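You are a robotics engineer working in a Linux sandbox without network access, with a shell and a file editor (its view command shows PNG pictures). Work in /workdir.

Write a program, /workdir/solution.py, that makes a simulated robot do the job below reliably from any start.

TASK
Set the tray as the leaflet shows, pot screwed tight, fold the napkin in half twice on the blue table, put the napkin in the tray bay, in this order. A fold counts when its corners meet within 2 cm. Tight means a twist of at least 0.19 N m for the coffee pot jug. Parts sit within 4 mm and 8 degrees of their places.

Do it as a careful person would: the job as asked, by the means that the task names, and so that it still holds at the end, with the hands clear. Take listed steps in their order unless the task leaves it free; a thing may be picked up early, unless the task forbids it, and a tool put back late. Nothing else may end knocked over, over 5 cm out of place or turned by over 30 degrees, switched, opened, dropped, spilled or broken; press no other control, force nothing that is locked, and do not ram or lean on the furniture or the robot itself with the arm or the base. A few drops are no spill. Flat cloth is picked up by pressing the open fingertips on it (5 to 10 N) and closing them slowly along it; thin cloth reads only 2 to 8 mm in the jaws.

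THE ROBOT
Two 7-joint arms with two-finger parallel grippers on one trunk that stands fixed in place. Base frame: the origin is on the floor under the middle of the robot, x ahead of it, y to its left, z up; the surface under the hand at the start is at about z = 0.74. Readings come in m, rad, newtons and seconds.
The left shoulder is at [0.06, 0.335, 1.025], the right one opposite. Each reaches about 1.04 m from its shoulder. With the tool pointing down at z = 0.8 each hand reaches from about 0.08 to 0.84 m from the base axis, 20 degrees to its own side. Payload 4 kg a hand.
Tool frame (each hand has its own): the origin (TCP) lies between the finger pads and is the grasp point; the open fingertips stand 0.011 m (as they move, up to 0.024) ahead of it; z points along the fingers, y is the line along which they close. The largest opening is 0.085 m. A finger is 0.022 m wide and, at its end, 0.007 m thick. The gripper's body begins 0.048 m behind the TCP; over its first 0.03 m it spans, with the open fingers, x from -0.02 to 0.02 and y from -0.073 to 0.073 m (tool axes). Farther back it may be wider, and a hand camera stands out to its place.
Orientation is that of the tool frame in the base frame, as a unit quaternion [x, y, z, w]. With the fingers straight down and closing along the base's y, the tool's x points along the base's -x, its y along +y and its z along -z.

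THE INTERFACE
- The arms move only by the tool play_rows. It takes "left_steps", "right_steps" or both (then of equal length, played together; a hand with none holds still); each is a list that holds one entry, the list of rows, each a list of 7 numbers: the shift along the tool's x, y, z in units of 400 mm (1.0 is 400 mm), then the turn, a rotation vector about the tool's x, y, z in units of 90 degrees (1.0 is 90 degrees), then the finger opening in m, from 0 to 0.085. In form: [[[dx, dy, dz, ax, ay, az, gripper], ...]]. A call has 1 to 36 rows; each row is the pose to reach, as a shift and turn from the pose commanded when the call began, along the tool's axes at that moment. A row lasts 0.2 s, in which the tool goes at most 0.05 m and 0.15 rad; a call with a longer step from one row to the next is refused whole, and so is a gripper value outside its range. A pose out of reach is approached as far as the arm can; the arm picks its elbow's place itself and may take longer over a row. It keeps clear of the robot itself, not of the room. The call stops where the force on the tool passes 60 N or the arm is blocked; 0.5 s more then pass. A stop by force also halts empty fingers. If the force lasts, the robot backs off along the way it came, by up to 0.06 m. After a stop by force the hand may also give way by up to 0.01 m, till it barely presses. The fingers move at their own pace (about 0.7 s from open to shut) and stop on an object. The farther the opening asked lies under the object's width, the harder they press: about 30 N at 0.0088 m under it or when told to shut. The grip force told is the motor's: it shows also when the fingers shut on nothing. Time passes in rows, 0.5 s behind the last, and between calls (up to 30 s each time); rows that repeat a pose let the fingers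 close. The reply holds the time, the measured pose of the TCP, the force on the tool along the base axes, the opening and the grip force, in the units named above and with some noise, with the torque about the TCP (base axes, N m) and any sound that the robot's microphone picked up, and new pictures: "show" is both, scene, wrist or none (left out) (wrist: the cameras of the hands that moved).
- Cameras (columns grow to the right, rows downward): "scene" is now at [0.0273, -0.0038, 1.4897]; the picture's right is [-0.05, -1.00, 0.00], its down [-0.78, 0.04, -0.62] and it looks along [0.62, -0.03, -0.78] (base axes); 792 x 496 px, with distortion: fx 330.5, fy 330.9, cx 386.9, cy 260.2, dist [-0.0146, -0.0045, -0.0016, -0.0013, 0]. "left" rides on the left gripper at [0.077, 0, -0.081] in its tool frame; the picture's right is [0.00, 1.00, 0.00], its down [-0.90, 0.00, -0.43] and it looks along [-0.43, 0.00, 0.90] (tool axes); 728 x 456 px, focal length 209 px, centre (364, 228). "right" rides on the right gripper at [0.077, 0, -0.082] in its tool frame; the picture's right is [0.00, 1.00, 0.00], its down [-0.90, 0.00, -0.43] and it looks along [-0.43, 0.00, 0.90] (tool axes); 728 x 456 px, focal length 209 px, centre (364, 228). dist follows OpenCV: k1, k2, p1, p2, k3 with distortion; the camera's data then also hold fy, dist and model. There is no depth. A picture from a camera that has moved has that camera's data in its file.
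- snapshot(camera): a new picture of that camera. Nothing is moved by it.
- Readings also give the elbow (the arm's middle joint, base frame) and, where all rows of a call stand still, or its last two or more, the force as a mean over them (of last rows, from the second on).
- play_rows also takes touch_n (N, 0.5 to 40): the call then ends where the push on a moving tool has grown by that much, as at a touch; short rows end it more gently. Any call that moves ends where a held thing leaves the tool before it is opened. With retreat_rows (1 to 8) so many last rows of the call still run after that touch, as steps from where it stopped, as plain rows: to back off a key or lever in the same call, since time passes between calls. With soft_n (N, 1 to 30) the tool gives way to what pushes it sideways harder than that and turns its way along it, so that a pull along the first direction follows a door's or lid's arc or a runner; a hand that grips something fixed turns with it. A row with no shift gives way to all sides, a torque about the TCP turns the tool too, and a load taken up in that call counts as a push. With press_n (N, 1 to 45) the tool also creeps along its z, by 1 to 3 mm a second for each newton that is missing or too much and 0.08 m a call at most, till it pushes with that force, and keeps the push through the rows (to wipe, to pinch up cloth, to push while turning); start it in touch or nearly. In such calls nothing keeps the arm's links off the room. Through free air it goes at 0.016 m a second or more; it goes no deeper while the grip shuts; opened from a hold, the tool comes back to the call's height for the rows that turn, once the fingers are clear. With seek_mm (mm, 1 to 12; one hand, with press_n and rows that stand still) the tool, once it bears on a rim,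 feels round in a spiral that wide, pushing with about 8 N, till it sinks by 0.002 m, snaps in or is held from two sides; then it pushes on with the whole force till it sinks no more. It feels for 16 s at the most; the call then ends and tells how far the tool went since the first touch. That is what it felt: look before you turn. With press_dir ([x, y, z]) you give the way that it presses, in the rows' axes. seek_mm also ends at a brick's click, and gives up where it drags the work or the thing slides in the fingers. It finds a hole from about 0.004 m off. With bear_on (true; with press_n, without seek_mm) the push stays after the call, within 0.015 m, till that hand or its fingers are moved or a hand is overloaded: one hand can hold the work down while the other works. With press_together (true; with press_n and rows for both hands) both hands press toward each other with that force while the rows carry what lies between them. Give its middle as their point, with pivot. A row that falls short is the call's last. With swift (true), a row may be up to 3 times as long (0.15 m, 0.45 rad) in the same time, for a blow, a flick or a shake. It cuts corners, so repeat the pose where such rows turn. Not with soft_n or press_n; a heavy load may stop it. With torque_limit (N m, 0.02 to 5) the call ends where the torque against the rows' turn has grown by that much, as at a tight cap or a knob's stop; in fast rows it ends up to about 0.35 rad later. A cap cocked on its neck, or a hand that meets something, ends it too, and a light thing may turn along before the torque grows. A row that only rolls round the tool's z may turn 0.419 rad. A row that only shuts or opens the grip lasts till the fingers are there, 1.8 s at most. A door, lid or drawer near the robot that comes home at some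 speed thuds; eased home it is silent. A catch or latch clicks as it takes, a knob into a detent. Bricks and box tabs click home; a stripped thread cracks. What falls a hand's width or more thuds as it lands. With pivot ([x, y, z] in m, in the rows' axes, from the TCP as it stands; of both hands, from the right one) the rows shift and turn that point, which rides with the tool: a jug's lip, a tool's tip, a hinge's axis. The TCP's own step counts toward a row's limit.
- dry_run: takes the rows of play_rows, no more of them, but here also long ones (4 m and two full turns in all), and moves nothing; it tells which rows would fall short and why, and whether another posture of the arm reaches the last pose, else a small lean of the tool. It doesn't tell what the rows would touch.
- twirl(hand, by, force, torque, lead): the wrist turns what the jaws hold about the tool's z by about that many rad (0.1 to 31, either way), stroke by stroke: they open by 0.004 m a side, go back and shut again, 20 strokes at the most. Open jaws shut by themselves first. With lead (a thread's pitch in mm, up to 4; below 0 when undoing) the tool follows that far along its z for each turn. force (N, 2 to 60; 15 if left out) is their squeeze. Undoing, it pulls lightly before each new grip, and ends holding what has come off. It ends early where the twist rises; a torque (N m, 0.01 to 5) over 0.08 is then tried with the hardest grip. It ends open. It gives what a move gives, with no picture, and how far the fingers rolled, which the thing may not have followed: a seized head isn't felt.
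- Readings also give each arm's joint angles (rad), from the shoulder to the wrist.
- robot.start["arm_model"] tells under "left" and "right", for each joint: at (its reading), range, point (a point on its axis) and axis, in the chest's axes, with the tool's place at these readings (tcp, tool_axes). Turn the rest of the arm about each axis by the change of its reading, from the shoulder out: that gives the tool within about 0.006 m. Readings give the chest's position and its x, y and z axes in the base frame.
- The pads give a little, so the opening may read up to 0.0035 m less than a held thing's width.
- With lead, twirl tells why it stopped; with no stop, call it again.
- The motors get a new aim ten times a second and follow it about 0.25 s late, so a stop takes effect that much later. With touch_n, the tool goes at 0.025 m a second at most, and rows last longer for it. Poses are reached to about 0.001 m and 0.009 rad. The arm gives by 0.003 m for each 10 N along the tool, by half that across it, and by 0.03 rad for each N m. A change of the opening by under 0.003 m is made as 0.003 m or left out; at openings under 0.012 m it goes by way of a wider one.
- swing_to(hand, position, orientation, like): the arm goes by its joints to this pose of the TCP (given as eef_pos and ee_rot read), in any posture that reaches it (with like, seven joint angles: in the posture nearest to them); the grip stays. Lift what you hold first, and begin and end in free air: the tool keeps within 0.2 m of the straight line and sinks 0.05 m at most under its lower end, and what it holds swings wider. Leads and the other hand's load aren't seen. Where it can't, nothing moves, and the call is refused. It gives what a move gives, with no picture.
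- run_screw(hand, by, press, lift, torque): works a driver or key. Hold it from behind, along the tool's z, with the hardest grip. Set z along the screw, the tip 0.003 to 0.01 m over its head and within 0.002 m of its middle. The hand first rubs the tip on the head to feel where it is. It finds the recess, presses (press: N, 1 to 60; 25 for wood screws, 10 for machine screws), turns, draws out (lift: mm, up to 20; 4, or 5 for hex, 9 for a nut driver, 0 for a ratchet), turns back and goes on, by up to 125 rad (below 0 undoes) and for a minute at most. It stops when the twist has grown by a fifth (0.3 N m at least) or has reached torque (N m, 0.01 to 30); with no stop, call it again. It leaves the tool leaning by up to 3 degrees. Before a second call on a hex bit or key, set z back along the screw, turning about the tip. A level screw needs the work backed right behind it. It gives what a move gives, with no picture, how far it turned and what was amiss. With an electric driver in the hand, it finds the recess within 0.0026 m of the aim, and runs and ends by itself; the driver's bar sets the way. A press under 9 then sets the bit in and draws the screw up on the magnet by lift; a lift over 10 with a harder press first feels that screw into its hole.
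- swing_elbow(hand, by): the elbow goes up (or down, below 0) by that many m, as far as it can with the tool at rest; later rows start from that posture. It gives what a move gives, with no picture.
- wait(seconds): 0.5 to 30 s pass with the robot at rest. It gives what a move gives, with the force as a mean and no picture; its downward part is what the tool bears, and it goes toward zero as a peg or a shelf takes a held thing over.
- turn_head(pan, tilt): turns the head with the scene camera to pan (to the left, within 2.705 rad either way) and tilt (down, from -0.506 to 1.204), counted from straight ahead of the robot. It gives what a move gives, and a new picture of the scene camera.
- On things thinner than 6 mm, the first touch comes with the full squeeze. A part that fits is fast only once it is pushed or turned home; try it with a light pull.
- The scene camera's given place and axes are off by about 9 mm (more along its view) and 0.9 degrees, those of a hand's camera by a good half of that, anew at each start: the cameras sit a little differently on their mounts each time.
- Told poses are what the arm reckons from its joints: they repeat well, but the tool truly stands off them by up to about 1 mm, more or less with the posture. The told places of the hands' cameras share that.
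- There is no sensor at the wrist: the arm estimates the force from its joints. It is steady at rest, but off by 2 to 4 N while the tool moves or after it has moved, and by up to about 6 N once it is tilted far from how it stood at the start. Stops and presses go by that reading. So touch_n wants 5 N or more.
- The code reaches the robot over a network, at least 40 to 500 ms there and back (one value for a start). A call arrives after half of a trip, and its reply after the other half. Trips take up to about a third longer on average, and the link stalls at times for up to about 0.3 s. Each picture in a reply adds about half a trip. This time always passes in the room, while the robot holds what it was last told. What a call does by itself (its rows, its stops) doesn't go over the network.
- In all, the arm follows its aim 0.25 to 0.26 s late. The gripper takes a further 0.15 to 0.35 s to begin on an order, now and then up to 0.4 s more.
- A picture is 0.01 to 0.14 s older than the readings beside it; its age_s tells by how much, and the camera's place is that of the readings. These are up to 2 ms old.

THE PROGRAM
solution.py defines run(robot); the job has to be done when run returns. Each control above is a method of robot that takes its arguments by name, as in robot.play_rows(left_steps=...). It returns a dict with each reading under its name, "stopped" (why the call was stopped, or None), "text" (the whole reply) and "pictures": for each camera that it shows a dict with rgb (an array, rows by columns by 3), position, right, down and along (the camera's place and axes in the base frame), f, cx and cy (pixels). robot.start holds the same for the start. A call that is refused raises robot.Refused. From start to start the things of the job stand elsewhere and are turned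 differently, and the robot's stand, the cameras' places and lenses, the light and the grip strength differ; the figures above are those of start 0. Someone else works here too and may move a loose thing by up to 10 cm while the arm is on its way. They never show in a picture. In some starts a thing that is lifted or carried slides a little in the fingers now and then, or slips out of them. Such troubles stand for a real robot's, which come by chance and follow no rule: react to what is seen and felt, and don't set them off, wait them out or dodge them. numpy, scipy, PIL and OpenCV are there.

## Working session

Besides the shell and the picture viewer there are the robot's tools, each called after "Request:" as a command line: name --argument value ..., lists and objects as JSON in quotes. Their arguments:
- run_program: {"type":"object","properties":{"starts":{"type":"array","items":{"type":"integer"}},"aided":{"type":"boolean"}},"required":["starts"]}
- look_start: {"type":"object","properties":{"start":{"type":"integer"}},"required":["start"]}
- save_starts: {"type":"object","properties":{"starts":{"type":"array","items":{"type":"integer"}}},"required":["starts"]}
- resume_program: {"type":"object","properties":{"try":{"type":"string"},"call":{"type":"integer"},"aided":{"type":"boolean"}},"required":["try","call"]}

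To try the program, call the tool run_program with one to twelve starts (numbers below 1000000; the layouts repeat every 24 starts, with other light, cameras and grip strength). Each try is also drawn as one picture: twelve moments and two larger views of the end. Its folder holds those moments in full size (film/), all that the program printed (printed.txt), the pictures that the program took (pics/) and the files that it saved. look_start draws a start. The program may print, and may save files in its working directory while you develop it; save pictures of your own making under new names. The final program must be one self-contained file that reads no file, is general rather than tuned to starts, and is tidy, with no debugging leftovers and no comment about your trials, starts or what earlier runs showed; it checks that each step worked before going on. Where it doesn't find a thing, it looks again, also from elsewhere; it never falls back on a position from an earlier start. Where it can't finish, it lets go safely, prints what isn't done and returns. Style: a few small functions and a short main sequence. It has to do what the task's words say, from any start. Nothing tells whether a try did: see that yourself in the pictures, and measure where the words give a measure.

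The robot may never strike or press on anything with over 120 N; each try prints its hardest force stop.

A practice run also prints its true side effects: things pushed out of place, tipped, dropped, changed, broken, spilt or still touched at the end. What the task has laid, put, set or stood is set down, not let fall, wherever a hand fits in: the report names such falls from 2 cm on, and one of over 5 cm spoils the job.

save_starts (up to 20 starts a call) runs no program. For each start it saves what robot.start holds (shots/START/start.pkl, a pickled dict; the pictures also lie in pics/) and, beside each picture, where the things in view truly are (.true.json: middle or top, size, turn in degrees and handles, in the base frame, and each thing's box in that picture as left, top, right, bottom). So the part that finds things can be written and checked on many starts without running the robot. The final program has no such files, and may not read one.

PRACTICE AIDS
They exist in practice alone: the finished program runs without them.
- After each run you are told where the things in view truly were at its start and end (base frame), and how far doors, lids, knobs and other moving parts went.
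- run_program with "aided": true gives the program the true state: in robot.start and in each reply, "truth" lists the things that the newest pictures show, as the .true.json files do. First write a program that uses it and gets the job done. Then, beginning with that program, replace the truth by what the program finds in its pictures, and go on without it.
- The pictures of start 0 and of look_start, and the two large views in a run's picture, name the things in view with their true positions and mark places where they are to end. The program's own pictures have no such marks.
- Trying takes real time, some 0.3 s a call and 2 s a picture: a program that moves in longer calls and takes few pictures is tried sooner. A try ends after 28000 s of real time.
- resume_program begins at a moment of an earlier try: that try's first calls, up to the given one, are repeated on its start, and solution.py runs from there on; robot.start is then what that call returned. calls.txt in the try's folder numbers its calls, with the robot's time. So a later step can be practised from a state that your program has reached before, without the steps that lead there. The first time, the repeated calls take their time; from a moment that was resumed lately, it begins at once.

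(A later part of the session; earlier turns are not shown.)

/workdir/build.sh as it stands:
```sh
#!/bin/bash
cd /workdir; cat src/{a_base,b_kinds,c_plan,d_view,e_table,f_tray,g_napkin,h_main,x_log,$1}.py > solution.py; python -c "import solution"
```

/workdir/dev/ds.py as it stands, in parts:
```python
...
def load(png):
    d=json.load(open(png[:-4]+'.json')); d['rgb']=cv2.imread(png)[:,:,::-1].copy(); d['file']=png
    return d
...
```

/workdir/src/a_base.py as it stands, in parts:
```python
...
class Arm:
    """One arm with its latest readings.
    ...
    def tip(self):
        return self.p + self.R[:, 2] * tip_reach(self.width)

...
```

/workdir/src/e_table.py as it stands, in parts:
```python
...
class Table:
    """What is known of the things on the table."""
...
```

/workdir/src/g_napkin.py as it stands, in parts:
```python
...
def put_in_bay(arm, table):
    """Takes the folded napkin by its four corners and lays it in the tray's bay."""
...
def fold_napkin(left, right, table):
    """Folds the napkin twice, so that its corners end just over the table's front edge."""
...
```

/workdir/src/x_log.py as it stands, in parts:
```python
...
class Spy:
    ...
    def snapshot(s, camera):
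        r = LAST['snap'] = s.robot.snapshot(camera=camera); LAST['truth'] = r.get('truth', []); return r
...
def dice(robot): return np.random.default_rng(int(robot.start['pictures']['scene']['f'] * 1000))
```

```bash
cd /workdir && cat src/x_log.py src/a_base.py; python dev/m1.py; ls runs | tail -30; cat runs/058_start2049/calls.txt | tail -60
```

```text
import json
TRUE = dict(zip([k.name for k in KINDS], ['coffee pot boiler', 'coffee funnel', 'filter gasket', 'coffee pot jug', 'coffee pot lid', 'blue sugar bowl', 'sugar bowl lid', 'demitasse']))
REC, LAST = [], {'truth': []}
def fmt(x):
    if isinstance(x, np.ndarray): return '[' + ' '.join(f'{v:.4g}' for v in (np.round(x * 1e3, 1) if abs(x).max() < 0.03 else np.round(x, 3)).ravel()) + ']'
    return f'{round(x, 4):.4g}' if isinstance(x, float) else str(x)
def log(*a): open('log.txt', 'a').write(f"{LAST['r']['time']:.0f} " + ' '.join(map(fmt, a)) + '\n')
_move, _read, _view = move, Arm.read, View.__init__
def move(paths, **kw):
    ok = _move(paths, **kw)
    if not ok and ('touch_n' not in kw or not LAST['r']['stopped']): log('NOT OK', *[x for a, p in paths.items() for x in (a.name, a.p - p[-1][0], np.round(LAST['r'][a.name + '_joint angles'], 2))], LAST['r']['stopped'])
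    return ok
def read(s, r): LAST['r'] = r; return _read(s, r)
class Spy:
    def __init__(s, robot): s.robot = robot
    def __getattr__(s, n): return getattr(s.robot, n)
    def snapshot(s, camera):
        r = LAST['snap'] = s.robot.snapshot(camera=camera); LAST['truth'] = r.get('truth', []); return r
def view(s, arm):
    _view(s, arm); import sys
    REC.append(dict(tag=sys._getframe(1).f_code.co_name, t=LAST['r']['time'], cam=arm.name, position=list(map(float, s.told_eye)), p=arm.p.tolist(), R=arm.R.tolist(), w=arm.width, truth=LAST['truth'], cal=[arm.shift.tolist(), arm.twist.tolist()]))
    json.dump(REC, open('rec.json', 'w'))
Arm.read, View.__init__ = read, view
def tfoot(t):
    p = level(t['centre'], t['centre'][2] - t['size'][2] / 2)
    return p - 0.010 * toward(np.radians(t['yaw'])) if 'jug' in t['name'] else p
def compare(name):
    f = getattr(Table, name)
    def g(s, arm, part, *a):
        r = f(s, arm, part, *a); c = [t for t in LAST['truth'] if t['name'] == TRUE[part.kind.name]]
        if c:
            t = min(c, key=lambda t: norm(tfoot(t) - part.foot)); h = part.kind.height / 2 * UP
            tr = [u for u in LAST['truth'] if u['name'] == 'coffee tray']
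            log('    ERR', name, part.kind.name, part.foot + turn(part.tilt) @ h - h - tfoot(t), 'tilt', round(np.degrees(norm(part.tilt))), t['tilt'], 'true-tray', np.round((tfoot(t) - level(tr[0]['centre'], TRAY_FLOOR)) * 1e3, 1) if tr else '', 'tray', s.tray - level(tr[0]['centre'], TRAY_FLOOR) if tr else '',
                *(['handle', round(np.degrees(wrap(part.handle))), t['yaw']] if part.handle is not None else []))
        return r
    setattr(Table, name, g)
for _n in ('find', 'find_held', 'search'): compare(_n)
def mm(x): return '[' + ' '.join(str(int(round(v * 1e3))) for v in np.ravel(x)) + ']'
def check(tag, K, ref=None):
    t = [t for t in LAST['truth'] if t['name'] == 'napkin']
    sides = mm(norm(K - np.roll(K, -1, 0)))
    if not t: return log(tag, 'sides', sides)
    C = np.array(t[0]['own_corners']); S = int(1e3 * max(norm(a - b) for a in C for b in C)); xe = LAST['edge']
    if tag in ('flat', 'hover'): log(tag, 'c', mm(K.mean(0)[:2]), 'sides', sides, 'err', mm([(k - C[norm(C - k).argmin()])[:2] for k in K]), 'top', t[0]['top_z'])
    if tag == 'strip':
        C = C[np.argsort(C[:, 1])]; a, b = C[:2][np.argsort(C[:2, 2])], C[2:][np.argsort(C[2:, 2])]
        s = f"strip top-low R{mm(a[1] - a[0])} L{mm(b[1] - b[0])} over{mm(xe - C[:, 0])} z{mm(C[:, 2] - TABLE)} seen-mean R{mm((K[2] - a.mean(0))[:2])} L{mm((K[1] - b.mean(0))[:2])} sides{sides}"; log(s); LAST['g'] = f"g{mm(a[1] - a[0])}{mm(b[1] - b[0])}"; LAST['C'] = C
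        LAST['order'] = [int(norm(np.array(t[0]['own_corners']) - c).argmin()) for c in (*a, *b[::-1])]
    if tag in ('square', 'bay', 'pushed'):
        C = C[LAST['order']]; D = C - C.mean(0)
        log(f"{tag} S={S} x{mm(D[:, 0])} y{mm(D[:, 1])} z{mm(C[:, 2] - TABLE)} over{mm(xe - C[:, 0].mean())} seen-mean{mm((K[2] - C.mean(0))[:2])} sides{sides} top {t[0]['top_z']}", mm((K - ref)[:, :2]) if ref is not None else '')
        print(tag, S, LAST['g'] if tag == 'square' else '', end=' | ')
def dice(robot): return np.random.default_rng(int(robot.start['pictures']['scene']['f'] * 1000))
"""Sets the coffee tray, folds the napkin twice and lays it in the tray's bay.

The hands' cameras survey the table and calibrate themselves. The right hand then brings each part to its seat,
looking before the grip, in the grip and after letting go, and screws the jug tight. Both hands fold the napkin
so that its corners end just over the table's edge, where a finger can get under them.

Lengths are in metres and angles in radians, in the robot's base frame, unless millimetres are named.
"""
import copy
import functools
import warnings
from collections import namedtuple

import cv2
import numpy as np
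from scipy import ndimage, signal
from scipy.optimize import least_squares
from scipy.spatial import distance
from scipy.spatial.transform import Rotation

warnings.filterwarnings("ignore", "All-NaN")

X, Y, UP = np.eye(3)
TABLE = 0.74
OPEN = 0.085
POSTURE = [-0.3, 0.8, -1.0, 1.5, 0.8, 1.0, -0.7]  # joint angles with the elbow out and the camera on top


class Failed(Exception):
    """A step could not be done."""


# ---------------------------------------------------------------- geometry

def norm(v):
    return np.linalg.norm(v, axis=-1)


def unit(v):
    return v / norm(v)[..., None]


def level(p, z=0.0):
    """The point above or below p at the height z."""
    return np.array([p[0], p[1], z])


def line(start, end, count):
    """So many even steps from the start to the end."""
    return np.linspace(start, end, count + 1)[1:]


def toward(angle):
    """The level unit vector (or vectors) with this bearing."""
    return np.stack([np.cos(angle), np.sin(angle), 0.0 * angle], -1)


def bearing(v):
    return np.arctan2(v[1], v[0])


def wrap(angle, period=2 * np.pi):
    return (angle + period / 2) % period - period / 2


def turn(vector):
    return Rotation.from_rotvec(vector).as_matrix()


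def turn_between(a, b):
    return Rotation.from_matrix(b @ a.T).as_rotvec()


def tilt_of(axis):
    """The turn vector that takes the vertical to this axis."""
    return np.cross(UP, axis) / np.sinc(np.arccos(min(axis[2], 1)) / np.pi)


def frame(camera, lean):
    """Tool axes: fingers down with the camera toward `camera`, then tipped toward `lean` by its length."""
    x = unit(level(camera))
    return turn(np.cross(lean, UP)) @ np.column_stack([x, np.cross(x, UP), -UP])


def facing(heading, lean):
    """Tool axes with the camera on top and the fingers tipped toward the heading."""
    return frame(toward(heading), lean * toward(heading))


def tip_reach(opening):
    """How far the fingertips stand ahead of the TCP."""
    return np.sqrt(0.057 ** 2 - max(opening / 2 - 0.0063, 0) ** 2) - 0.033


# ---------------------------------------------------------------- arms

class Arm:
    """One arm with its latest readings.

    p and R are the tool's place and axes, grip is the opening last asked for, load is the part in the fingers,
    and shift and twist tell how its camera sits off its told place.
    """

    def __init__(self, robot, name):
        self.robot, self.name = robot, name
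        self.side = 1 if name == "left" else -1
        self.shoulder = np.array([0.06, 0.335 * self.side, 1.025])
        self.shift, self.twist = np.zeros((2, 3))
        self.grip, self.load = OPEN, None
        self.read(robot.start)

    def read(self, reply):
        p, R = np.array(reply[self.name + "_eef_pos"]), Rotation.from_quat(reply[self.name + "_ee_rot"]).as_matrix()
        if self.load:
            self.load.follow(self.p, p, R @ self.R.T)
        self.p, self.R, self.width = p, R, reply[self.name + "_gripper_width"]
        self.force, self.torque = np.array([reply[self.name + "_wrist_force"], reply[self.name + "_torque"]])
        self.holds = reply[self.name + "_grip_force"] > 2
        self.wrist_flipped = reply[self.name + "_joint angles"][5] < 0.1

    @property
    def tip(self):
        return self.p + self.R[:, 2] * tip_reach(self.width)

    def row(self, p, R, grip):
        shift, spin = self.R.T @ (p - self.p), self.R.T @ turn_between(self.R, R)
        return [*(shift / 0.4).tolist(), *(spin / (np.pi / 2)).tolist(), float(grip)]

    def reaches(self, p, R):
        """Whether the wrist is within the arm's reach, and clear of the trunk, with the tool at this pose."""
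        wrist = p - 0.31 * R[:, 2]
        return 0.29 < norm(wrist - self.shoulder) < 0.722 and wrist[0] > 0.27

    def go(self, p=None, R=None, grip=None, **options):
        pose = (self.p if p is None else p, self.R if R is None else R, self.grip if grip is None else grip)
        return move({self: [pose]}, **options)

    def swing(self, p, R, like):
        """Goes by the joints to a pose in free air, in the posture nearest to `like`."""
        for _ in range(4):
            try:
                return self.read(self.robot.swing_to(hand=self.name, position=p.tolist(), like=like,
                                                     orientation=Rotation.from_matrix(R).as_quat().tolist()))
            except self.robot.Refused:
                self.go(self.p + 0.02 * UP, turn(0.3 * self.side * UP) @ self.R)
        raise Failed(f"the {self.name} arm finds no way to its next pose")

    def unwind(self):
        """Rises and swings back to its usual posture, with the elbow out."""
        self.go(level(self.p, max(self.p[2], 1.0)))
        self.swing(np.array([0.5, 0.3 * self.side, 1.02]), facing(0, 0.2), POSTURE)


def move(paths, step=0.04, swivel=0.13, **options):
    """Plays a list of (place, axes, opening) for each arm, together. True unless it was stopped."""
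    arms, poses = list(paths), [[(arm.p, arm.R, arm.grip) for arm in paths]]
    for goals in zip(*paths.values()):
        legs = [(p, q - p, R, turn_between(R, S), grip) for (p, R, _), (q, S, grip) in zip(poses[-1], goals)]
        count = 1 + int(max(max(norm(shift) / step, norm(spin) / swivel) for _, shift, _, spin, _ in legs))
        for share in np.arange(1, count + 1) / count:
            poses.append([(p + shift * share, turn(spin * share) @ R, grip) for p, shift, R, spin, grip in legs])
    for first in range(1, len(poses), 36):
        batch = poses[first:first + 36]
        rows = {arm.name + "_steps": [[arm.row(*pose[i]) for pose in batch]] for i, arm in enumerate(arms)}
        reply = arms[0].robot.play_rows(**rows, **options)
        for arm, pose in zip(arms, batch[-1]):
            arm.read(reply)
            arm.grip = pose[2]
        short = max(norm(arm.p - pose[0]) for arm, pose in zip(arms, batch[-1])) > 0.008
        if reply["stopped"] or (short and "press_n" not in options):
            return False
    return True


2016 L0 S 18.1 top-bottom [-13.5   4. ]
2019 L3 S 17.0 top-bottom [4.  3.5]
2021 L5 S 11.2 top-bottom [-0.5 -4.5]
2034 L18 S 14.0 top-bottom [-7.  1.]
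2035 L19 S 18.4 top-bottom [-11.5   1.5]
2029 L13 S 13.1 top-bottom [0.5 1.5]
2038 L22 S 14.8 top-bottom [-7.5  4.5]
2041 L1 S 13.6 top-bottom [1. 1.]
2042 L2 S 18.1 top-bottom [-1.   0.5]
2044 L4 S 14.8 top-bottom [ 1.  -4.5]
2046 L6 S 16.8 top-bottom [-8.5  4.5]
2047 L7 S 12.6 top-bottom [-4.   7.5]
2048 L8 S 17.3 top-bottom [-12.    0.5]
2049 L9 S 20.0 top-bottom [ 5. -9.]
2050 L10 S 18.7 top-bottom [-11.   5.]
052_start2026
052_start2029
052_start2034
052_start2035
052_start2038
053_start2026
054_start2026
055_start2026
056_start1104
056_start1106
056_start1107
056_start1109
056_start1111
056_start1113
056_start1118
056_start1123
057_start1106
057_start1123
057_start1132
057_start1136
057_start1140
057_start1148
058_start2041
058_start2042
058_start2044
058_start2046
058_start2047
058_start2048
058_start2049
058_start2050
268 440.3 s snapshot
269 444.3 s play_rows
270 446.8 s swing_to
271 450.7 s play_rows
272 453.6 s swing_to
273 453.7 s snapshot
274 453.8 s snapshot
275 457.2 s play_rows
276 458.4 s play_rows
277 459.6 s play_rows
278 466.1 s play_rows
279 467.1 s play_rows
280 469.3 s play_rows
281 469.4 s snapshot
282 469.4 s snapshot
283 472.5 s play_rows
284 475.9 s play_rows
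285 475.9 s snapshot
286 476.0 s snapshot
287 477.3 s play_rows
288 478.8 s play_rows
289 494.2 s play_rows
290 495.7 s play_rows
291 498.2 s play_rows
292 502.5 s play_rows
293 505.3 s play_rows
294 506.8 s play_rows
295 508.1 s play_rows
296 508.3 s snapshot
297 510.3 s play_rows
298 510.3 s snapshot
299 518.0 s swing_to
300 519.3 s play_rows
301 522.7 s play_rows
302 525.2 s play_rows
303 533.0 s play_rows
304 536.6 s play_rows
305 544.3 s play_rows
306 547.6 s play_rows
307 549.6 s play_rows
308 550.7 s play_rows
309 551.5 s play_rows
310 553.0 s play_rows
311 554.2 s play_rows
312 554.2 s snapshot
313 558.3 s swing_to
314 559.7 s play_rows
315 563.3 s play_rows
316 565.9 s play_rows
317 569.2 s play_rows
318 572.5 s play_rows
319 576.7 s play_rows
320 581.0 s play_rows
321 585.4 s play_rows
322 589.9 s play_rows
323 591.1 s play_rows
324 591.8 s play_rows
325 593.4 s play_rows
326 594.7 s play_rows
327 594.8 s snapshot
```

```bash
cd /workdir && python - <<'E'
import json,glob
r=json.load(open(sorted(glob.glob('runs/049_*'))[0]+'/rec.json'))
for x in r[-3:]:
    print(x['tag'],[t for t in x['truth'] if t['name']=='napkin'])
E
grep -h -E ' (strip|square|bay|P0|P1|P2) ' runs/049_*/log.txt runs/051_*/log.txt | cut -c1-190 | head -70
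```

```text
fold_second [{'name': 'napkin', 'centre': [0.408, 0.16, 0.742], 'corners': [[0.484, 0.007, 0.747], [0.477, 0.305, 0.759], [0.337, 0.318, 0.74], [0.336, 0.01, 0.731]], 'top_z': 0.759, 'own_corners': [[0.337, 0.318, 0.74], [0.334, 0.015, 0.736], [0.336, 0.01, 0.731], [0.343, 0.313, 0.739]], 'lies_open': 0.52}]
fold_second [{'name': 'napkin', 'centre': [0.411, 0.084, 0.745], 'corners': [[0.483, 0.145, 0.754], [0.338, 0.164, 0.751], [0.333, 0.016, 0.732], [0.481, 0.0, 0.743]], 'top_z': 0.775, 'own_corners': [[0.333, 0.017, 0.737], [0.332, 0.021, 0.737], [0.333, 0.016, 0.732], [0.341, 0.021, 0.745]], 'lies_open': 0.26}]
put_in_bay [{'name': 'napkin', 'centre': [0.613, -0.293, 0.755], 'corners': [[0.69, -0.351, 0.76], [0.672, -0.221, 0.768], [0.556, -0.236, 0.746], [0.545, -0.371, 0.747]], 'top_z': 0.778, 'own_corners': [[0.545, -0.371, 0.747], [0.543, -0.365, 0.748], [0.55, -0.361, 0.747], [0.552, -0.362, 0.75]], 'lies_open': 0.24}]
429 strip top-low R[-2 5 5] L[-6 5 1] over[19 21 12 18] z[-9 -4 -1 0] seen-mean R[2 0] L[-2 3] sides[147 306 150 300]
470 square S=16 x[-2 -3 -2 6] y[-3 2 -2 2] z[-8 -3 -3 5] over[20] seen-mean[0 0] sides[144 149 147 156] top 0.775 
510 bay S=11 x[3 -4 -2 5] y[4 0 -6 3] z[7 8 7 10] over[-193] seen-mean[0 -3] sides[129 133 137 147] top 0.778 [49 64 -79 46 -72 -87 65 -83]
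512 strip top-low R[-3 5 5] L[-8 5 2] over[18 21 12 20] z[-10 -5 -5 -3] seen-mean R[1 0] L[-1 1] sides[146 304 151 301]
560 square S=15 x[1 -1 -5 6] y[-2 3 0 0] z[-8 -4 2 7] over[24] seen-mean[-4 2] sides[149 143 155 144] top 0.764 
606 bay S=13 x[2 -4 -3 7] y[4 2 -5 -1] z[7 9 12 17] over[-194] seen-mean[-2 -1] sides[131 133 130 135] top 0.776 [51 65 -79 51 -76 -82 53 -70]
515 strip top-low R[-2 5 5] L[-6 5 3] over[18 20 15 21] z[-9 -4 -6 -3] seen-mean R[0 -1] L[0 1] sides[146 304 151 299]
560 square S=13 x[-1 -2 -2 5] y[-1 3 -1 -1] z[-6 -5 -5 6] over[19] seen-mean[0 3] sides[153 145 148 144] top 0.77 
606 bay S=10 x[3 -2 -2 2] y[2 1 -5 2] z[7 7 7 14] over[-191] seen-mean[-1 1] sides[144 147 139 140] top 0.766 [60 57 -84 59 -74 -88 65 -82]
483 strip top-low R[-4 7 3] L[-4 7 2] over[16 20 15 19] z[-9 -6 -7 -5] seen-mean R[1 -4] L[2 0] sides[141 306 151 300]
525 square S=15 x[4 0 -6 2] y[-4 -3 8 -3] z[-9 -6 -7 -3] over[21] seen-mean[-1 -3] sides[151 139 153 147] top 0.764 
567 bay S=13 x[6 1 -7 -1] y[1 -5 6 -3] z[7 7 8 10] over[-193] seen-mean[-6 -2] sides[143 145 155 146] top 0.767 [61 58 -81 64 -81 -81 74 -87]
500 strip top-low R[-3 5 3] L[-8 6 0] over[16 19 10 18] z[-10 -7 -3 -3] seen-mean R[0 -2] L[-1 1] sides[134 306 150 300]
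547 square S=15 x[-1 -4 -2 6] y[-2 3 1 0] z[-7 -3 0 7] over[19] seen-mean[-1 -2] sides[151 147 148 148] top 0.764 
596 bay S=10 x[4 -5 -3 4] y[0 1 0 -1] z[7 7 8 12] over[-198] seen-mean[-3 0] sides[142 144 139 141] top 0.77 [70 54 -72 62 -73 -81 66 -86]
562 strip top-low R[-2 5 4] L[-6 6 3] over[18 20 13 19] z[-9 -5 -6 -3] seen-mean R[1 -1] L[-1 2] sides[134 305 151 301]
613 square S=19 x[-1 -3 -4 8] y[-2 3 -4 1] z[-7 -2 3 10] over[22] seen-mean[-3 0] sides[154 148 151 143] top 0.772 
659 bay S=16 x[2 -4 -4 5] y[2 1 -7 2] z[7 15 18 23] over[-192] seen-mean[-4 -4] sides[148 150 141 126] top 0.787 [68 49 -80 62 -78 -88 62 -77]
435 strip top-low R[-3 5 4] L[-8 6 1] over[19 22 4 12] z[-7 -3 1 2] seen-mean R[2 -2] L[-1 1] sides[143 305 153 299]
478 square S=19 x[1 -2 -6 6] y[-7 -4 10 0] z[-8 -4 -3 2] over[21] seen-mean[0 -7] sides[152 146 152 150] top 0.76 
520 bay S=16 x[4 -2 -6 6] y[0 -4 8 -3] z[7 7 8 10] over[-187] seen-mean[-3 -3] sides[144 131 152 149] top 0.77 [69 55 -75 54 -81 -77 70 -94]
507 strip top-low R[-7 7 3] L[-5 9 1] over[16 23 6 11] z[-6 -3 1 2] seen-mean R[-2 -4] L[-1 1] sides[140 308 154 300]
546 square S=15 x[3 -4 -6 7] y[-1 5 1 -4] z[-4 -2 5 6] over[23] seen-mean[-5 -2] sides[153 145 154 143] top 0.767 
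587 bay S=16 x[8 -2 -8 4] y[0 1 -1 -2] z[7 7 8 13] over[-185] seen-mean[-6 0] sides[141 144 132 133] top 0.78 [59 51 -81 59 -83 -84 48 -82]
100 strip top-low R[-2 3 5] L[-7 4 2] over[18 20 13 20] z[-10 -5 -6 -4] seen-mean R[0 -1] L[-2 -1] sides[133 302 150 300]
141 P0 S=29 x[-3 -4 -2 10] y[-1 3 -4 0] z[-8 -3 14 19] over[20] top 0.774
150 P1 S=17 x[-2 -3 -4 8] y[-2 2 0 0] z[-7 -2 2 7] over[21] top 0.774
156 P2 S=15 x[-1 -3 -4 8] y[-2 1 0 0] z[-7 -2 1 6] over[21] top 0.774
158 square S=15 x[-1 -3 -4 8] y[-2 1 0 0] z[-7 -2 1 6] over[21] seen-mean[-3 0] sides[153 145 149 142] top 0.774 
194 P0 S=13 x[2 -3 -6 7] y[2 -1 -1 0] z[15 17 17 20] over[-194] top 0.78
206 P1 S=13 x[3 -3 -6 7] y[1 -1 0 1] z[13 16 15 20] over[-194] top 0.78
208 bay S=13 x[3 -3 -6 7] y[1 -1 0 1] z[13 16 15 20] over[-194] seen-mean[-6 0] sides[126 135 132 133] top 0.78 [54 59 -71 54 -77 -80 54 -74]
93 strip top-low R[-3 4 6] L[-7 7 1] over[19 22 7 14] z[-7 -1 1 2] seen-mean R[2 -3] L[0 2] sides[145 307 153 298]
126 P0 S=13 x[1 -2 -5 5] y[-3 1 2 -1] z[-5 -1 2 8] over[22] top 0.766
132 P1 S=13 x[2 -1 -4 5] y[-3 1 2 -1] z[-5 -1 1 8] over[23] top 0.766
136 P2 S=11 x[1 -1 -4 5] y[-2 1 3 -1] z[-5 -1 0 6] over[23] top 0.766
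138 square S=11 x[1 -1 -4 5] y[-2 1 3 -1] z[-5 -1 0 6] over[23] seen-mean[-3 1] sides[154 148 155 144] top 0.766 
168 P0 S=13 x[7 -1 -6 0] y[2 -1 -1 1] z[7 8 9 17] over[-194] top 0.784
177 P1 S=13 x[7 -1 -6 0] y[2 -1 -1 1] z[7 8 9 17] over[-194] top 0.784
179 bay S=13 x[7 -1 -6 0] y[2 -1 -1 1] z[7 8 9 17] over[-194] seen-mean[-4 1] sides[144 145 138 133] top 0.784 [66 55 -77 62 -75 -83 62 -79]
110 strip top-low R[-4 5 3] L[-7 6 3] over[17 21 13 20] z[-8 -5 -6 -3] seen-mean R[1 0] L[0 3] sides[134 305 153 301]
148 P0 S=25 x[-2 -6 -2 9] y[-1 3 -3 2] z[-6 -2 12 17] over[19] top 0.763
154 P1 S=15 x[0 -4 -3 7] y[-3 0 0 1] z[-6 -2 3 7] over[21] top 0.762
158 P2 S=14 x[0 -4 -4 7] y[-2 1 1 -1] z[-6 -2 3 7] over[21] top 0.762
160 square S=14 x[0 -4 -4 7] y[-2 1 1 -1] z[-6 -2 3 7] over[21] seen-mean[-3 0] sides[152 145 152 149] top 0.762 
191 P0 S=10 x[2 -3 -4 5] y[3 -2 -1 -2] z[7 7 9 13] over[-193] top 0.771
200 P1 S=10 x[2 -3 -4 5] y[3 -2 -1 -2] z[7 7 9 13] over[-193] top 0.771
201 bay S=10 x[2 -3 -4 5] y[3 -2 -1 -2] z[7 7 9 13] over[-193] seen-mean[-2 1] sides[142 135 147 142] top 0.771 [64 56 -78 51 -75 -83 71 -86]
104 strip top-low R[-2 5 5] L[-7 5 1] over[18 20 13 20] z[-12 -7 -7 -6] seen-mean R[1 0] L[0 2] sides[140 304 150 301]
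144 P0 S=32 x[-2 -4 -2 8] y[-4 0 4 1] z[-14 -9 13 17] over[22] top 0.772
151 P1 S=19 x[-1 -3 -4 6] y[-5 -1 6 0] z[-13 -7 2 5] over[23] top 0.772
158 P2 S=19 x[-1 -3 -4 7] y[-5 -1 6 0] z[-13 -7 1 4] over[24] top 0.772
160 square S=19 x[-1 -3 -4 7] y[-5 -1 6 0] z[-13 -7 1 4] over[24] seen-mean[-3 -2] sides[155 148 150 142] top 0.772 
194 P0 S=14 x[4 -3 -6 4] y[1 -1 0 1] z[7 9 15 21] over[-190] top 0.789
204 P1 S=11 x[4 -4 -5 5] y[1 -1 0 0] z[7 8 8 14] over[-190] top 0.788
207 bay S=11 x[4 -4 -5 5] y[1 -1 0 0] z[7 8 8 14] over[-190] seen-mean[-2 2] sides[151 144 137 136] top 0.788 [65 56 -86 68 -79 -75 58 -80]
93 strip top-low R[-3 6 6] L[-6 6 1] over[19 22 14 20] z[-10 -4 -4 -3] seen-mean R[2 -1] L[0 3] sides[139 306 150 299]
128 P0 S=13 x[-1 -2 -4 6] y[-2 2 1 0] z[-8 -7 -7 3] over[20] top 0.772
133 P1 S=12 x[-1 -1 -4 5] y[-2 2 0 1] z[-8 -7 -7 3] over[20] top 0.772
138 P2 S=12 x[-1 -1 -3 5] y[-2 2 0 1] z[-7 -6 -7 3] over[21] top 0.772
140 square S=12 x[-1 -1 -3 5] y[-2 2 0 1] z[-7 -6 -7 3] over[21] seen-mean[-3 1] sides[153 148 151 147] top 0.772 
173 P0 S=9 x[2 -1 -4 4] y[2 -1 -3 1] z[7 7 8 11] over[-191] top 0.767
181 P1 S=9 x[2 -1 -4 4] y[3 0 -3 2] z[7 7 8 11] over[-191] top 0.767
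183 bay S=9 x[2 -1 -4 4] y[3 0 -3 2] z[7 7 8 11] over[-191] seen-mean[-3 0] sides[144 147 146 141] top 0.767 [58 62 -85 62 -77 -85 70 -78]
101 strip top-low R[-3 5 6] L[-8 4 2] over[17 20 12 20] z[-11 -5 -6 -4] seen-mean R[0 0] L[-4 0] sides[136 303 150 298]
135 P0 S=27 x[-4 -6 -1 10] y[-2 1 1 -1] z[-10 -4 11 14] over[19] top 0.771
142 P1 S=17 x[-3 -5 -1 9] y[-2 0 4 -1] z[-9 -2 1 4] over[21] top 0.771
148 P2 S=17 x[-3 -5 -1 9] y[-2 0 4 -3] z[-9 -3 -1 4] over[21] top 0.771
150 square S=17 x[-3 -5 -1 9] y[-2 0 4 -3] z[-9 -3 -1 4] over[21] seen-mean[-3 -1] sides[151 144 147 146] top 0.771 
184 P0 S=15 x[-2 -5 -2 8] y[2 -2 0 -1] z[12 18 19 24] over[-191] top 0.777
```

```bash
cd /workdir && cat > src/y_quick.py <<'E'
V = {}
def probe(arm, tag):
    t = []
    for cam in (arm.name, 'scene'):
        arm.robot.snapshot(camera=cam); t = [t for t in LAST['truth'] if t['name'] == 'napkin']
        if t: break
    if not t: return
    C = np.array(t[0]['own_corners'])
    open('probe.txt', 'a').write(json.dumps(dict(tag=tag, C=C.tolist(), box=t[0]['corners'], top=t[0]['top_z'], order=LAST.get('order'), edge=LAST['edge'], tips=[a.tip.tolist() for a in ARMS], w=[a.width for a in ARMS], V={k: np.array(v).tolist() for k, v in V.items()})) + '\n')
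def spy_on(name, before=False):
    f = globals()[name]
    def g(*a, **k):
        if before: probe(ARMS[1], name + '0')
        r = f(*a, **k); probe(ARMS[1], name); return r
    globals()[name] = g
for _n in ('pinch', 'lay', 'let_go', 'flip', 'pat'): spy_on(_n)
spy_on('scoop', True)
ARMS = []
def run(robot):
    d = dice(robot)
    robot = Spy(robot); left, right = Arm(robot, 'left'), Arm(robot, 'right'); log(V); ARMS.extend([left, right])
    try:
        table = Table(left, right); LAST['edge'] = table.edge
        fold_napkin(left, right, table)
        put_in_bay(right, table)
    except Failed as e: print('FAILED', e)
E
./build.sh y_quick
```

```text
(no output)
```

Request:
run_program --starts '[2034,2035,2050,2026,2019,2021,1162,1171]' --aided true

```text
start 2034: the program ran to its end; ended at 226 s after 91 calls; force stops 0; side effects: none; picture: runs/059_start2034/film.png
truly, at the start (base frame, m): coffee pot boiler middle [0.805, -0.078, 0.772], turned -114.0 degrees; coffee funnel middle [0.531, -0.25, 0.779], turned -102.0 degrees; filter gasket middle [0.516, -0.319, 0.762], turned -102.0 degrees; coffee pot lid middle [0.7, -0.08, 0.757], turned -90.0 degrees; demitasse middle [0.554, -0.439, 0.762], turned 45.0 degrees; demitasse middle [0.651, -0.594, 0.762], turned 28.0 degrees; blue sugar bowl middle [0.525, -0.021, 0.758], turned -159.0 degrees; sugar bowl lid middle [0.624, -0.097, 0.755], turned -89.0 degrees; coffee pot jug middle [0.518, -0.13, 0.775], turned -11.0 degrees; napkin middle [0.686, 0.198, 0.74], its own corners [[0.523, 0.349, 0.741], [0.535, 0.047, 0.741], [0.839, 0.053, 0.741], [0.827, 0.355, 0.742]], 100% lying open; blue table top [0.815, -0.1, 0.74], turned -90.0 degrees; tray bay top [0.72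, -0.432, 0.745], turned -90.0 degrees; funnel rest middle [0.524, -0.284, 0.759], turned -102.0 degrees
truly, at the end (base frame, m): coffee pot boiler middle [0.805, -0.078, 0.772], turned -114.0 degrees; coffee funnel middle [0.531, -0.25, 0.779], turned -102.0 degrees; filter gasket middle [0.516, -0.319, 0.762], turned -102.0 degrees; coffee pot lid middle [0.7, -0.08, 0.757], turned -90.0 degrees; demitasse middle [0.554, -0.439, 0.762], turned 45.0 degrees; demitasse middle [0.651, -0.594, 0.762], turned 28.0 degrees; blue sugar bowl middle [0.525, -0.021, 0.758], turned -159.0 degrees; sugar bowl lid middle [0.624, -0.097, 0.755], turned -89.0 degrees; coffee pot jug middle [0.518, -0.13, 0.775], turned -11.0 degrees; napkin middle [0.707, -0.446, 0.756], its own corners [[0.633, -0.512, 0.747], [0.641, -0.512, 0.748], [0.647, -0.511, 0.747], [0.642, -0.516, 0.75]], 22% lying open; blue table top [0.815, -0.1, 0.74], turned -90.0 degrees; tray bay top [0.72, -0.432, 0.745], turned -90.0 degrees; coffee tray middle [0.72, -0.35, 0.75], turned -90.0 degrees; funnel rest middle [0.524, -0.284, 0.759], turned -102.0 degrees; coffee tray leaflet middle [1.01, -0.255, 0.873], turned -89.0 degrees
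square 17 g[-3 5 4][-6 5 3] | bay 14  |

start 2035: the program ran to its end; ended at 181 s after 83 calls; force stops 0; side effects: none; picture: runs/059_start2035/film.png
truly, at the start (base frame, m): coffee pot boiler middle [0.836, -0.073, 0.772], turned -102.0 degrees; coffee funnel middle [0.496, -0.315, 0.779], turned -97.0 degrees; filter gasket middle [0.487, -0.384, 0.762], turned -97.0 degrees; coffee pot lid middle [0.714, -0.078, 0.757], turned -68.0 degrees; demitasse middle [0.477, -0.476, 0.762], turned 150.0 degrees; demitasse middle [0.616, -0.626, 0.762], turned 51.0 degrees; blue sugar bowl middle [0.471, -0.034, 0.758], turned -80.0 degrees; sugar bowl lid middle [0.579, -0.07, 0.755], turned -172.0 degrees; coffee pot jug middle [0.487, -0.141, 0.775], turned 89.0 degrees; napkin middle [0.606, 0.219, 0.74], its own corners [[0.447, 0.374, 0.741], [0.452, 0.071, 0.741], [0.755, 0.07, 0.741], [0.751, 0.372, 0.742]], 100% lying open; blue table top [0.765, -0.1, 0.74], turned -90.0 degrees; tray bay top [0.67, -0.432, 0.745], turned -90.0 degrees; funnel rest middle [0.491, -0.35, 0.759], turned -97.0 degrees; coffee tray middle [0.67, -0.35, 0.75], turned -90.0 degrees
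truly, at the end (base frame, m): coffee pot boiler middle [0.836, -0.073, 0.772], turned -102.0 degrees; coffee funnel middle [0.496, -0.315, 0.779], turned -97.0 degrees; filter gasket middle [0.487, -0.384, 0.762], turned -97.0 degrees; coffee pot lid middle [0.714, -0.078, 0.757], turned -68.0 degrees; demitasse middle [0.477, -0.476, 0.762], turned 150.0 degrees; demitasse middle [0.616, -0.626, 0.762], turned 51.0 degrees; blue sugar bowl middle [0.471, -0.034, 0.758], turned -80.0 degrees; sugar bowl lid middle [0.579, -0.07, 0.755], turned -172.0 degrees; coffee pot jug middle [0.487, -0.141, 0.775], turned 89.0 degrees; napkin middle [0.661, -0.446, 0.753], its own corners [[0.593, -0.513, 0.75], [0.591, -0.515, 0.749], [0.597, -0.513, 0.747], [0.604, -0.518, 0.757]], 24% lying open; blue table top [0.765, -0.1, 0.74], turned -90.0 degrees; tray bay top [0.67, -0.432, 0.745], turned -90.0 degrees; coffee tray middle [0.67, -0.35, 0.75], turned -90.0 degrees; funnel rest middle [0.491, -0.35, 0.759], turned -97.0 degrees
square 17 g[-3 5 5][-7 5 2] | bay 15  |

start 2050: the program ran to its end; ended at 172 s after 83 calls; force stops 0; side effects: none; picture: runs/059_start2050/film.png
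truly, at the start (base frame, m): coffee pot boiler middle [0.891, -0.11, 0.772], turned -92.0 degrees; coffee funnel middle [0.482, -0.268, 0.779], turned -85.0 degrees; filter gasket middle [0.488, -0.338, 0.762], turned -85.0 degrees; coffee pot lid middle [0.698, -0.054, 0.757], turned -78.0 degrees; demitasse middle [0.488, -0.432, 0.762], turned -109.0 degrees; demitasse middle [0.472, -0.583, 0.762], turned 137.0 degrees; blue sugar bowl middle [0.481, -0.033, 0.758], turned -105.0 degrees; sugar bowl lid middle [0.615, -0.082, 0.755], turned -90.0 degrees; coffee pot jug middle [0.473, -0.139, 0.775], turned -22.0 degrees; napkin middle [0.696, 0.169, 0.74], its own corners [[0.542, 0.329, 0.741], [0.537, 0.027, 0.741], [0.84, 0.015, 0.741], [0.846, 0.317, 0.742]], 100% lying open; blue table top [0.765, -0.1, 0.74], turned -90.0 degrees; tray bay top [0.67, -0.432, 0.745], turned -90.0 degrees; funnel rest middle [0.485, -0.303, 0.759], turned -85.0 degrees; coffee tray middle [0.67, -0.35, 0.75], turned -90.0 degrees
truly, at the end (base frame, m): coffee pot boiler middle [0.891, -0.11, 0.772], turned -92.0 degrees; coffee funnel middle [0.482, -0.268, 0.779], turned -85.0 degrees; filter gasket middle [0.488, -0.338, 0.762], turned -85.0 degrees; coffee pot lid middle [0.698, -0.054, 0.757], turned -78.0 degrees; demitasse middle [0.488, -0.432, 0.762], turned -109.0 degrees; demitasse middle [0.472, -0.583, 0.762], turned 137.0 degrees; blue sugar bowl middle [0.481, -0.033, 0.758], turned -105.0 degrees; sugar bowl lid middle [0.615, -0.082, 0.755], turned -90.0 degrees; coffee pot jug middle [0.473, -0.139, 0.775], turned -22.0 degrees; napkin middle [0.665, -0.444, 0.753], its own corners [[0.582, -0.497, 0.747], [0.593, -0.507, 0.748], [0.599, -0.503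, 0.747], [0.583, -0.495, 0.752]], 26% lying open; blue table top [0.765, -0.1, 0.74], turned -90.0 degrees; tray bay top [0.67, -0.432, 0.745], turned -90.0 degrees; coffee tray middle [0.67, -0.35, 0.75], turned -90.0 degrees; funnel rest middle [0.485, -0.303, 0.759], turned -85.0 degrees; coffee tray leaflet middle [0.912, -0.403, 0.873], turned -88.0 degrees
square 15 g[-3 4 6][-5 5 3] | bay 18  |

start 2026: the program ran to its end; ended at 195 s after 83 calls; force stops 0; side effects: none; picture: runs/059_start2026/film.png
truly, at the start (base frame, m): coffee pot boiler middle [0.891, -0.11, 0.772], turned -92.0 degrees; coffee funnel middle [0.482, -0.268, 0.779], turned -85.0 degrees; filter gasket middle [0.488, -0.338, 0.762], turned -85.0 degrees; coffee pot lid middle [0.698, -0.054, 0.757], turned -78.0 degrees; demitasse middle [0.488, -0.432, 0.762], turned -109.0 degrees; demitasse middle [0.472, -0.583, 0.762], turned 137.0 degrees; blue sugar bowl middle [0.481, -0.033, 0.758], turned -105.0 degrees; sugar bowl lid middle [0.615, -0.082, 0.755], turned -90.0 degrees; coffee pot jug middle [0.473, -0.139, 0.775], turned -22.0 degrees; napkin middle [0.696, 0.169, 0.74], its own corners [[0.542, 0.329, 0.741], [0.537, 0.027, 0.741], [0.84, 0.015, 0.741], [0.846, 0.317, 0.742]], 100% lying open; blue table top [0.765, -0.1, 0.74], turned -90.0 degrees; tray bay top [0.67, -0.432, 0.745], turned -90.0 degrees; funnel rest middle [0.485, -0.303, 0.759], turned -85.0 degrees; coffee tray middle [0.67, -0.35, 0.75], turned -90.0 degrees
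truly, at the end (base frame, m): coffee pot boiler middle [0.891, -0.11, 0.772], turned -92.0 degrees; coffee funnel middle [0.482, -0.268, 0.779], turned -85.0 degrees; filter gasket middle [0.488, -0.338, 0.762], turned -85.0 degrees; coffee pot lid middle [0.698, -0.054, 0.757], turned -78.0 degrees; demitasse middle [0.488, -0.432, 0.762], turned -109.0 degrees; demitasse middle [0.472, -0.583, 0.762], turned 137.0 degrees; blue sugar bowl middle [0.481, -0.033, 0.758], turned -105.0 degrees; sugar bowl lid middle [0.615, -0.082, 0.755], turned -90.0 degrees; coffee pot jug middle [0.473, -0.139, 0.775], turned -22.0 degrees; napkin middle [0.659, -0.444, 0.754], its own corners [[0.602, -0.51, 0.747], [0.586, -0.498, 0.747], [0.587, -0.503, 0.747], [0.58, -0.501, 0.758]], 24% lying open; blue table top [0.765, -0.1, 0.74], turned -90.0 degrees; tray bay top [0.67, -0.432, 0.745], turned -90.0 degrees; coffee tray middle [0.67, -0.35, 0.75], turned -90.0 degrees; funnel rest middle [0.485, -0.303, 0.759], turned -85.0 degrees; coffee tray leaflet middle [0.912, -0.403, 0.873], turned -88.0 degrees
square 22 g[-3 5 6][-6 6 2] | bay 26  |

start 2019: the program ran to its end; ended at 215 s after 83 calls; force stops 0; side effects: none; picture: runs/059_start2019/film.png
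truly, at the start (base frame, m): coffee pot boiler middle [0.829, -0.126, 0.772], turned -115.0 degrees; coffee funnel middle [0.52, -0.388, 0.779], turned -96.0 degrees; filter gasket middle [0.512, -0.458, 0.762], turned -96.0 degrees; coffee pot lid middle [0.722, -0.093, 0.757], turned -93.0 degrees; demitasse middle [0.642, -0.683, 0.762], turned 11.0 degrees; demitasse middle [0.537, -0.553, 0.762], turned 161.0 degrees; blue sugar bowl middle [0.548, -0.074, 0.758], turned -85.0 degrees; sugar bowl lid middle [0.624, -0.128, 0.755], turned -107.0 degrees; coffee pot jug middle [0.529, -0.2, 0.775], turned 96.0 degrees; napkin middle [0.678, 0.186, 0.74], its own corners [[0.57, 0.38, 0.741], [0.487, 0.089, 0.741], [0.778, 0.0, 0.741], [0.86, 0.291, 0.742]], 100% lying open; blue table top [0.815, -0.15, 0.74], turned -90.0 degrees; tray bay top [0.72, -0.482, 0.745], turned -90.0 degrees; funnel rest middle [0.516, -0.423, 0.759], turned -96.0 degrees; coffee tray middle [0.72, -0.4, 0.75], turned -90.0 degrees
truly, at the end (base frame, m): coffee pot boiler middle [0.829, -0.126, 0.772], turned -115.0 degrees; coffee funnel middle [0.52, -0.388, 0.779], turned -96.0 degrees; filter gasket middle [0.512, -0.458, 0.762], turned -96.0 degrees; coffee pot lid middle [0.722, -0.093, 0.757], turned -93.0 degrees; demitasse middle [0.642, -0.683, 0.762], turned 11.0 degrees; demitasse middle [0.537, -0.553, 0.762], turned 161.0 degrees; blue sugar bowl middle [0.548, -0.074, 0.758], turned -85.0 degrees; sugar bowl lid middle [0.624, -0.128, 0.755], turned -107.0 degrees; coffee pot jug middle [0.529, -0.2, 0.775], turned 96.0 degrees; napkin middle [0.709, -0.493, 0.756], its own corners [[0.643, -0.566, 0.757], [0.647, -0.562, 0.755], [0.653, -0.561, 0.754],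 [0.652, -0.564, 0.761]], 21% lying open; blue table top [0.815, -0.15, 0.74], turned -90.0 degrees; tray bay top [0.72, -0.482, 0.745], turned -90.0 degrees; coffee tray middle [0.72, -0.4, 0.75], turned -90.0 degrees; funnel rest middle [0.516, -0.423, 0.759], turned -96.0 degrees; coffee tray leaflet middle [0.999, -0.43, 0.873], turned -102.0 degrees
square 13 g[-3 7 3][-7 6 1] | bay 11  |

start 2021: the program ran to its end; ended at 202 s after 83 calls; force stops 0; side effects: none; picture: runs/059_start2021/film.png
truly, at the start (base frame, m): coffee pot boiler middle [0.7, -0.075, 0.772], turned -90.0 degrees; coffee funnel middle [0.425, -0.244, 0.779], turned -86.0 degrees; filter gasket middle [0.43, -0.314, 0.762], turned -86.0 degrees; coffee pot lid middle [0.603, -0.097, 0.757], turned -91.0 degrees; demitasse middle [0.455, -0.478, 0.762], turned -108.0 degrees; demitasse middle [0.472, -0.63, 0.762], turned 56.0 degrees; blue sugar bowl middle [0.847, -0.047, 0.758], turned 162.0 degrees; sugar bowl lid middle [0.548, -0.012, 0.755], turned -84.0 degrees; coffee pot jug middle [0.41, -0.106, 0.775], turned 100.0 degrees; napkin middle [0.571, 0.205, 0.74], its own corners [[0.374, 0.306, 0.741], [0.467, 0.019, 0.741], [0.758, 0.107, 0.741], [0.664, 0.394, 0.742]], 100% lying open; tray bay top [0.62, -0.432, 0.745], turned -90.0 degrees; funnel rest middle [0.427, -0.279, 0.759], turned -86.0 degrees; coffee tray middle [0.62, -0.35, 0.75], turned -90.0 degrees
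truly, at the end (base frame, m): coffee pot boiler middle [0.7, -0.075, 0.772], turned -90.0 degrees; coffee funnel middle [0.425, -0.244, 0.779], turned -86.0 degrees; filter gasket middle [0.43, -0.314, 0.762], turned -86.0 degrees; coffee pot lid middle [0.603, -0.097, 0.757], turned -91.0 degrees; demitasse middle [0.455, -0.478, 0.762], turned -108.0 degrees; demitasse middle [0.472, -0.63, 0.762], turned 56.0 degrees; blue sugar bowl middle [0.847, -0.047, 0.758], turned 162.0 degrees; sugar bowl lid middle [0.548, -0.012, 0.755], turned -84.0 degrees; coffee pot jug middle [0.41, -0.106, 0.775], turned 100.0 degrees; napkin middle [0.615, -0.445, 0.752], its own corners [[0.541, -0.517, 0.747], [0.547, -0.516, 0.747], [0.551, -0.515, 0.747], [0.546, -0.513, 0.752]], 25% lying open; blue table top [0.715, -0.1, 0.74], turned -90.0 degrees; tray bay top [0.62, -0.432, 0.745], turned -90.0 degrees; coffee tray middle [0.62, -0.35, 0.75], turned -90.0 degrees; funnel rest middle [0.427, -0.279, 0.759], turned -86.0 degrees; coffee tray leaflet middle [0.889, -0.34, 0.873], turned -96.0 degrees
square 14 g[-2 5 6][-4 7 2] | bay 10  |

start 1162: the program ran to its end; ended at 198 s after 83 calls; force stops 0; side effects: none; picture: runs/059_start1162/film.png
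truly, at the start (base frame, m): coffee pot boiler middle [0.891, -0.11, 0.772], turned -92.0 degrees; coffee funnel middle [0.482, -0.268, 0.779], turned -85.0 degrees; filter gasket middle [0.488, -0.338, 0.762], turned -85.0 degrees; coffee pot lid middle [0.698, -0.054, 0.757], turned -78.0 degrees; demitasse middle [0.488, -0.432, 0.762], turned -109.0 degrees; demitasse middle [0.472, -0.583, 0.762], turned 137.0 degrees; blue sugar bowl middle [0.481, -0.033, 0.758], turned -105.0 degrees; sugar bowl lid middle [0.615, -0.082, 0.755], turned -90.0 degrees; coffee pot jug middle [0.473, -0.139, 0.775], turned -22.0 degrees; napkin middle [0.696, 0.169, 0.74], its own corners [[0.542, 0.329, 0.741], [0.537, 0.027, 0.741], [0.84, 0.015, 0.741], [0.846, 0.317, 0.742]], 100% lying open; blue table top [0.765, -0.1, 0.74], turned -90.0 degrees; tray bay top [0.67, -0.432, 0.745], turned -90.0 degrees; funnel rest middle [0.485, -0.303, 0.759], turned -85.0 degrees; coffee tray middle [0.67, -0.35, 0.75], turned -90.0 degrees; coffee tray leaflet middle [0.912, -0.403, 0.873], turned -88.0 degrees
truly, at the end (base frame, m): coffee pot boiler middle [0.891, -0.11, 0.772], turned -92.0 degrees; coffee funnel middle [0.482, -0.268, 0.779], turned -85.0 degrees; filter gasket middle [0.488, -0.338, 0.762], turned -85.0 degrees; coffee pot lid middle [0.698, -0.054, 0.757], turned -78.0 degrees; demitasse middle [0.488, -0.432, 0.762], turned -109.0 degrees; demitasse middle [0.472, -0.583, 0.762], turned 137.0 degrees; blue sugar bowl middle [0.481, -0.033, 0.758], turned -105.0 degrees; sugar bowl lid middle [0.615, -0.082, 0.755], turned -90.0 degrees; coffee pot jug middle [0.473, -0.139, 0.775], turned -22.0 degrees; napkin middle [0.663, -0.442, 0.752], its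 own corners [[0.589, -0.503, 0.748], [0.595, -0.51, 0.747], [0.601, -0.506, 0.747], [0.596, -0.506, 0.751]], 26% lying open; blue table top [0.765, -0.1, 0.74], turned -90.0 degrees; tray bay top [0.67, -0.432, 0.745], turned -90.0 degrees; coffee tray middle [0.67, -0.35, 0.75], turned -90.0 degrees; funnel rest middle [0.485, -0.303, 0.759], turned -85.0 degrees; coffee tray leaflet middle [0.912, -0.403, 0.873], turned -88.0 degrees
square 14 g[-6 6 3][-7 7 1] | bay 12  |

start 1171: the program ran to its end; ended at 178 s after 83 calls; force stops 0; side effects: none; picture: runs/059_start1171/film.png
truly, at the start (base frame, m): coffee pot boiler middle [0.836, -0.073, 0.772], turned -102.0 degrees; coffee funnel middle [0.496, -0.315, 0.779], turned -97.0 degrees; filter gasket middle [0.487, -0.384, 0.762], turned -97.0 degrees; coffee pot lid middle [0.714, -0.078, 0.757], turned -68.0 degrees; demitasse middle [0.477, -0.476, 0.762], turned 150.0 degrees; demitasse middle [0.616, -0.626, 0.762], turned 51.0 degrees; blue sugar bowl middle [0.471, -0.034, 0.758], turned -80.0 degrees; sugar bowl lid middle [0.579, -0.07, 0.755], turned -172.0 degrees; coffee pot jug middle [0.487, -0.141, 0.775], turned 89.0 degrees; napkin middle [0.606, 0.219, 0.74], its own corners [[0.447, 0.374, 0.741], [0.452, 0.071, 0.741], [0.755, 0.07, 0.741], [0.751, 0.372, 0.742]], 100% lying open; blue table top [0.765, -0.1, 0.74], turned -90.0 degrees; tray bay top [0.67, -0.432, 0.745], turned -90.0 degrees; funnel rest middle [0.491, -0.35, 0.759], turned -97.0 degrees; coffee tray middle [0.67, -0.35, 0.75], turned -90.0 degrees
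truly, at the end (base frame, m): coffee pot boiler middle [0.836, -0.073, 0.772], turned -102.0 degrees; coffee funnel middle [0.496, -0.315, 0.779], turned -97.0 degrees; filter gasket middle [0.487, -0.384, 0.762], turned -97.0 degrees; coffee pot lid middle [0.714, -0.078, 0.757], turned -68.0 degrees; demitasse middle [0.477, -0.476, 0.762], turned 150.0 degrees; demitasse middle [0.616, -0.626, 0.762], turned 51.0 degrees; blue sugar bowl middle [0.471, -0.034, 0.758], turned -80.0 degrees; sugar bowl lid middle [0.579, -0.07, 0.755], turned -172.0 degrees; coffee pot jug middle [0.487, -0.141, 0.775], turned 89.0 degrees; napkin middle [0.664, -0.446, 0.754], its own corners [[0.593, -0.529, 0.747], [0.596, -0.522, 0.747], [0.602, -0.517, 0.747], [0.598, -0.512, 0.752]], 24% lying open; blue table top [0.765, -0.1, 0.74], turned -90.0 degrees; tray bay top [0.67, -0.432, 0.745], turned -90.0 degrees; coffee tray middle [0.67, -0.35, 0.75], turned -90.0 degrees; funnel rest middle [0.491, -0.35, 0.759], turned -97.0 degrees
square 14 g[-4 5 4][-9 5 0] | bay 18  |
```

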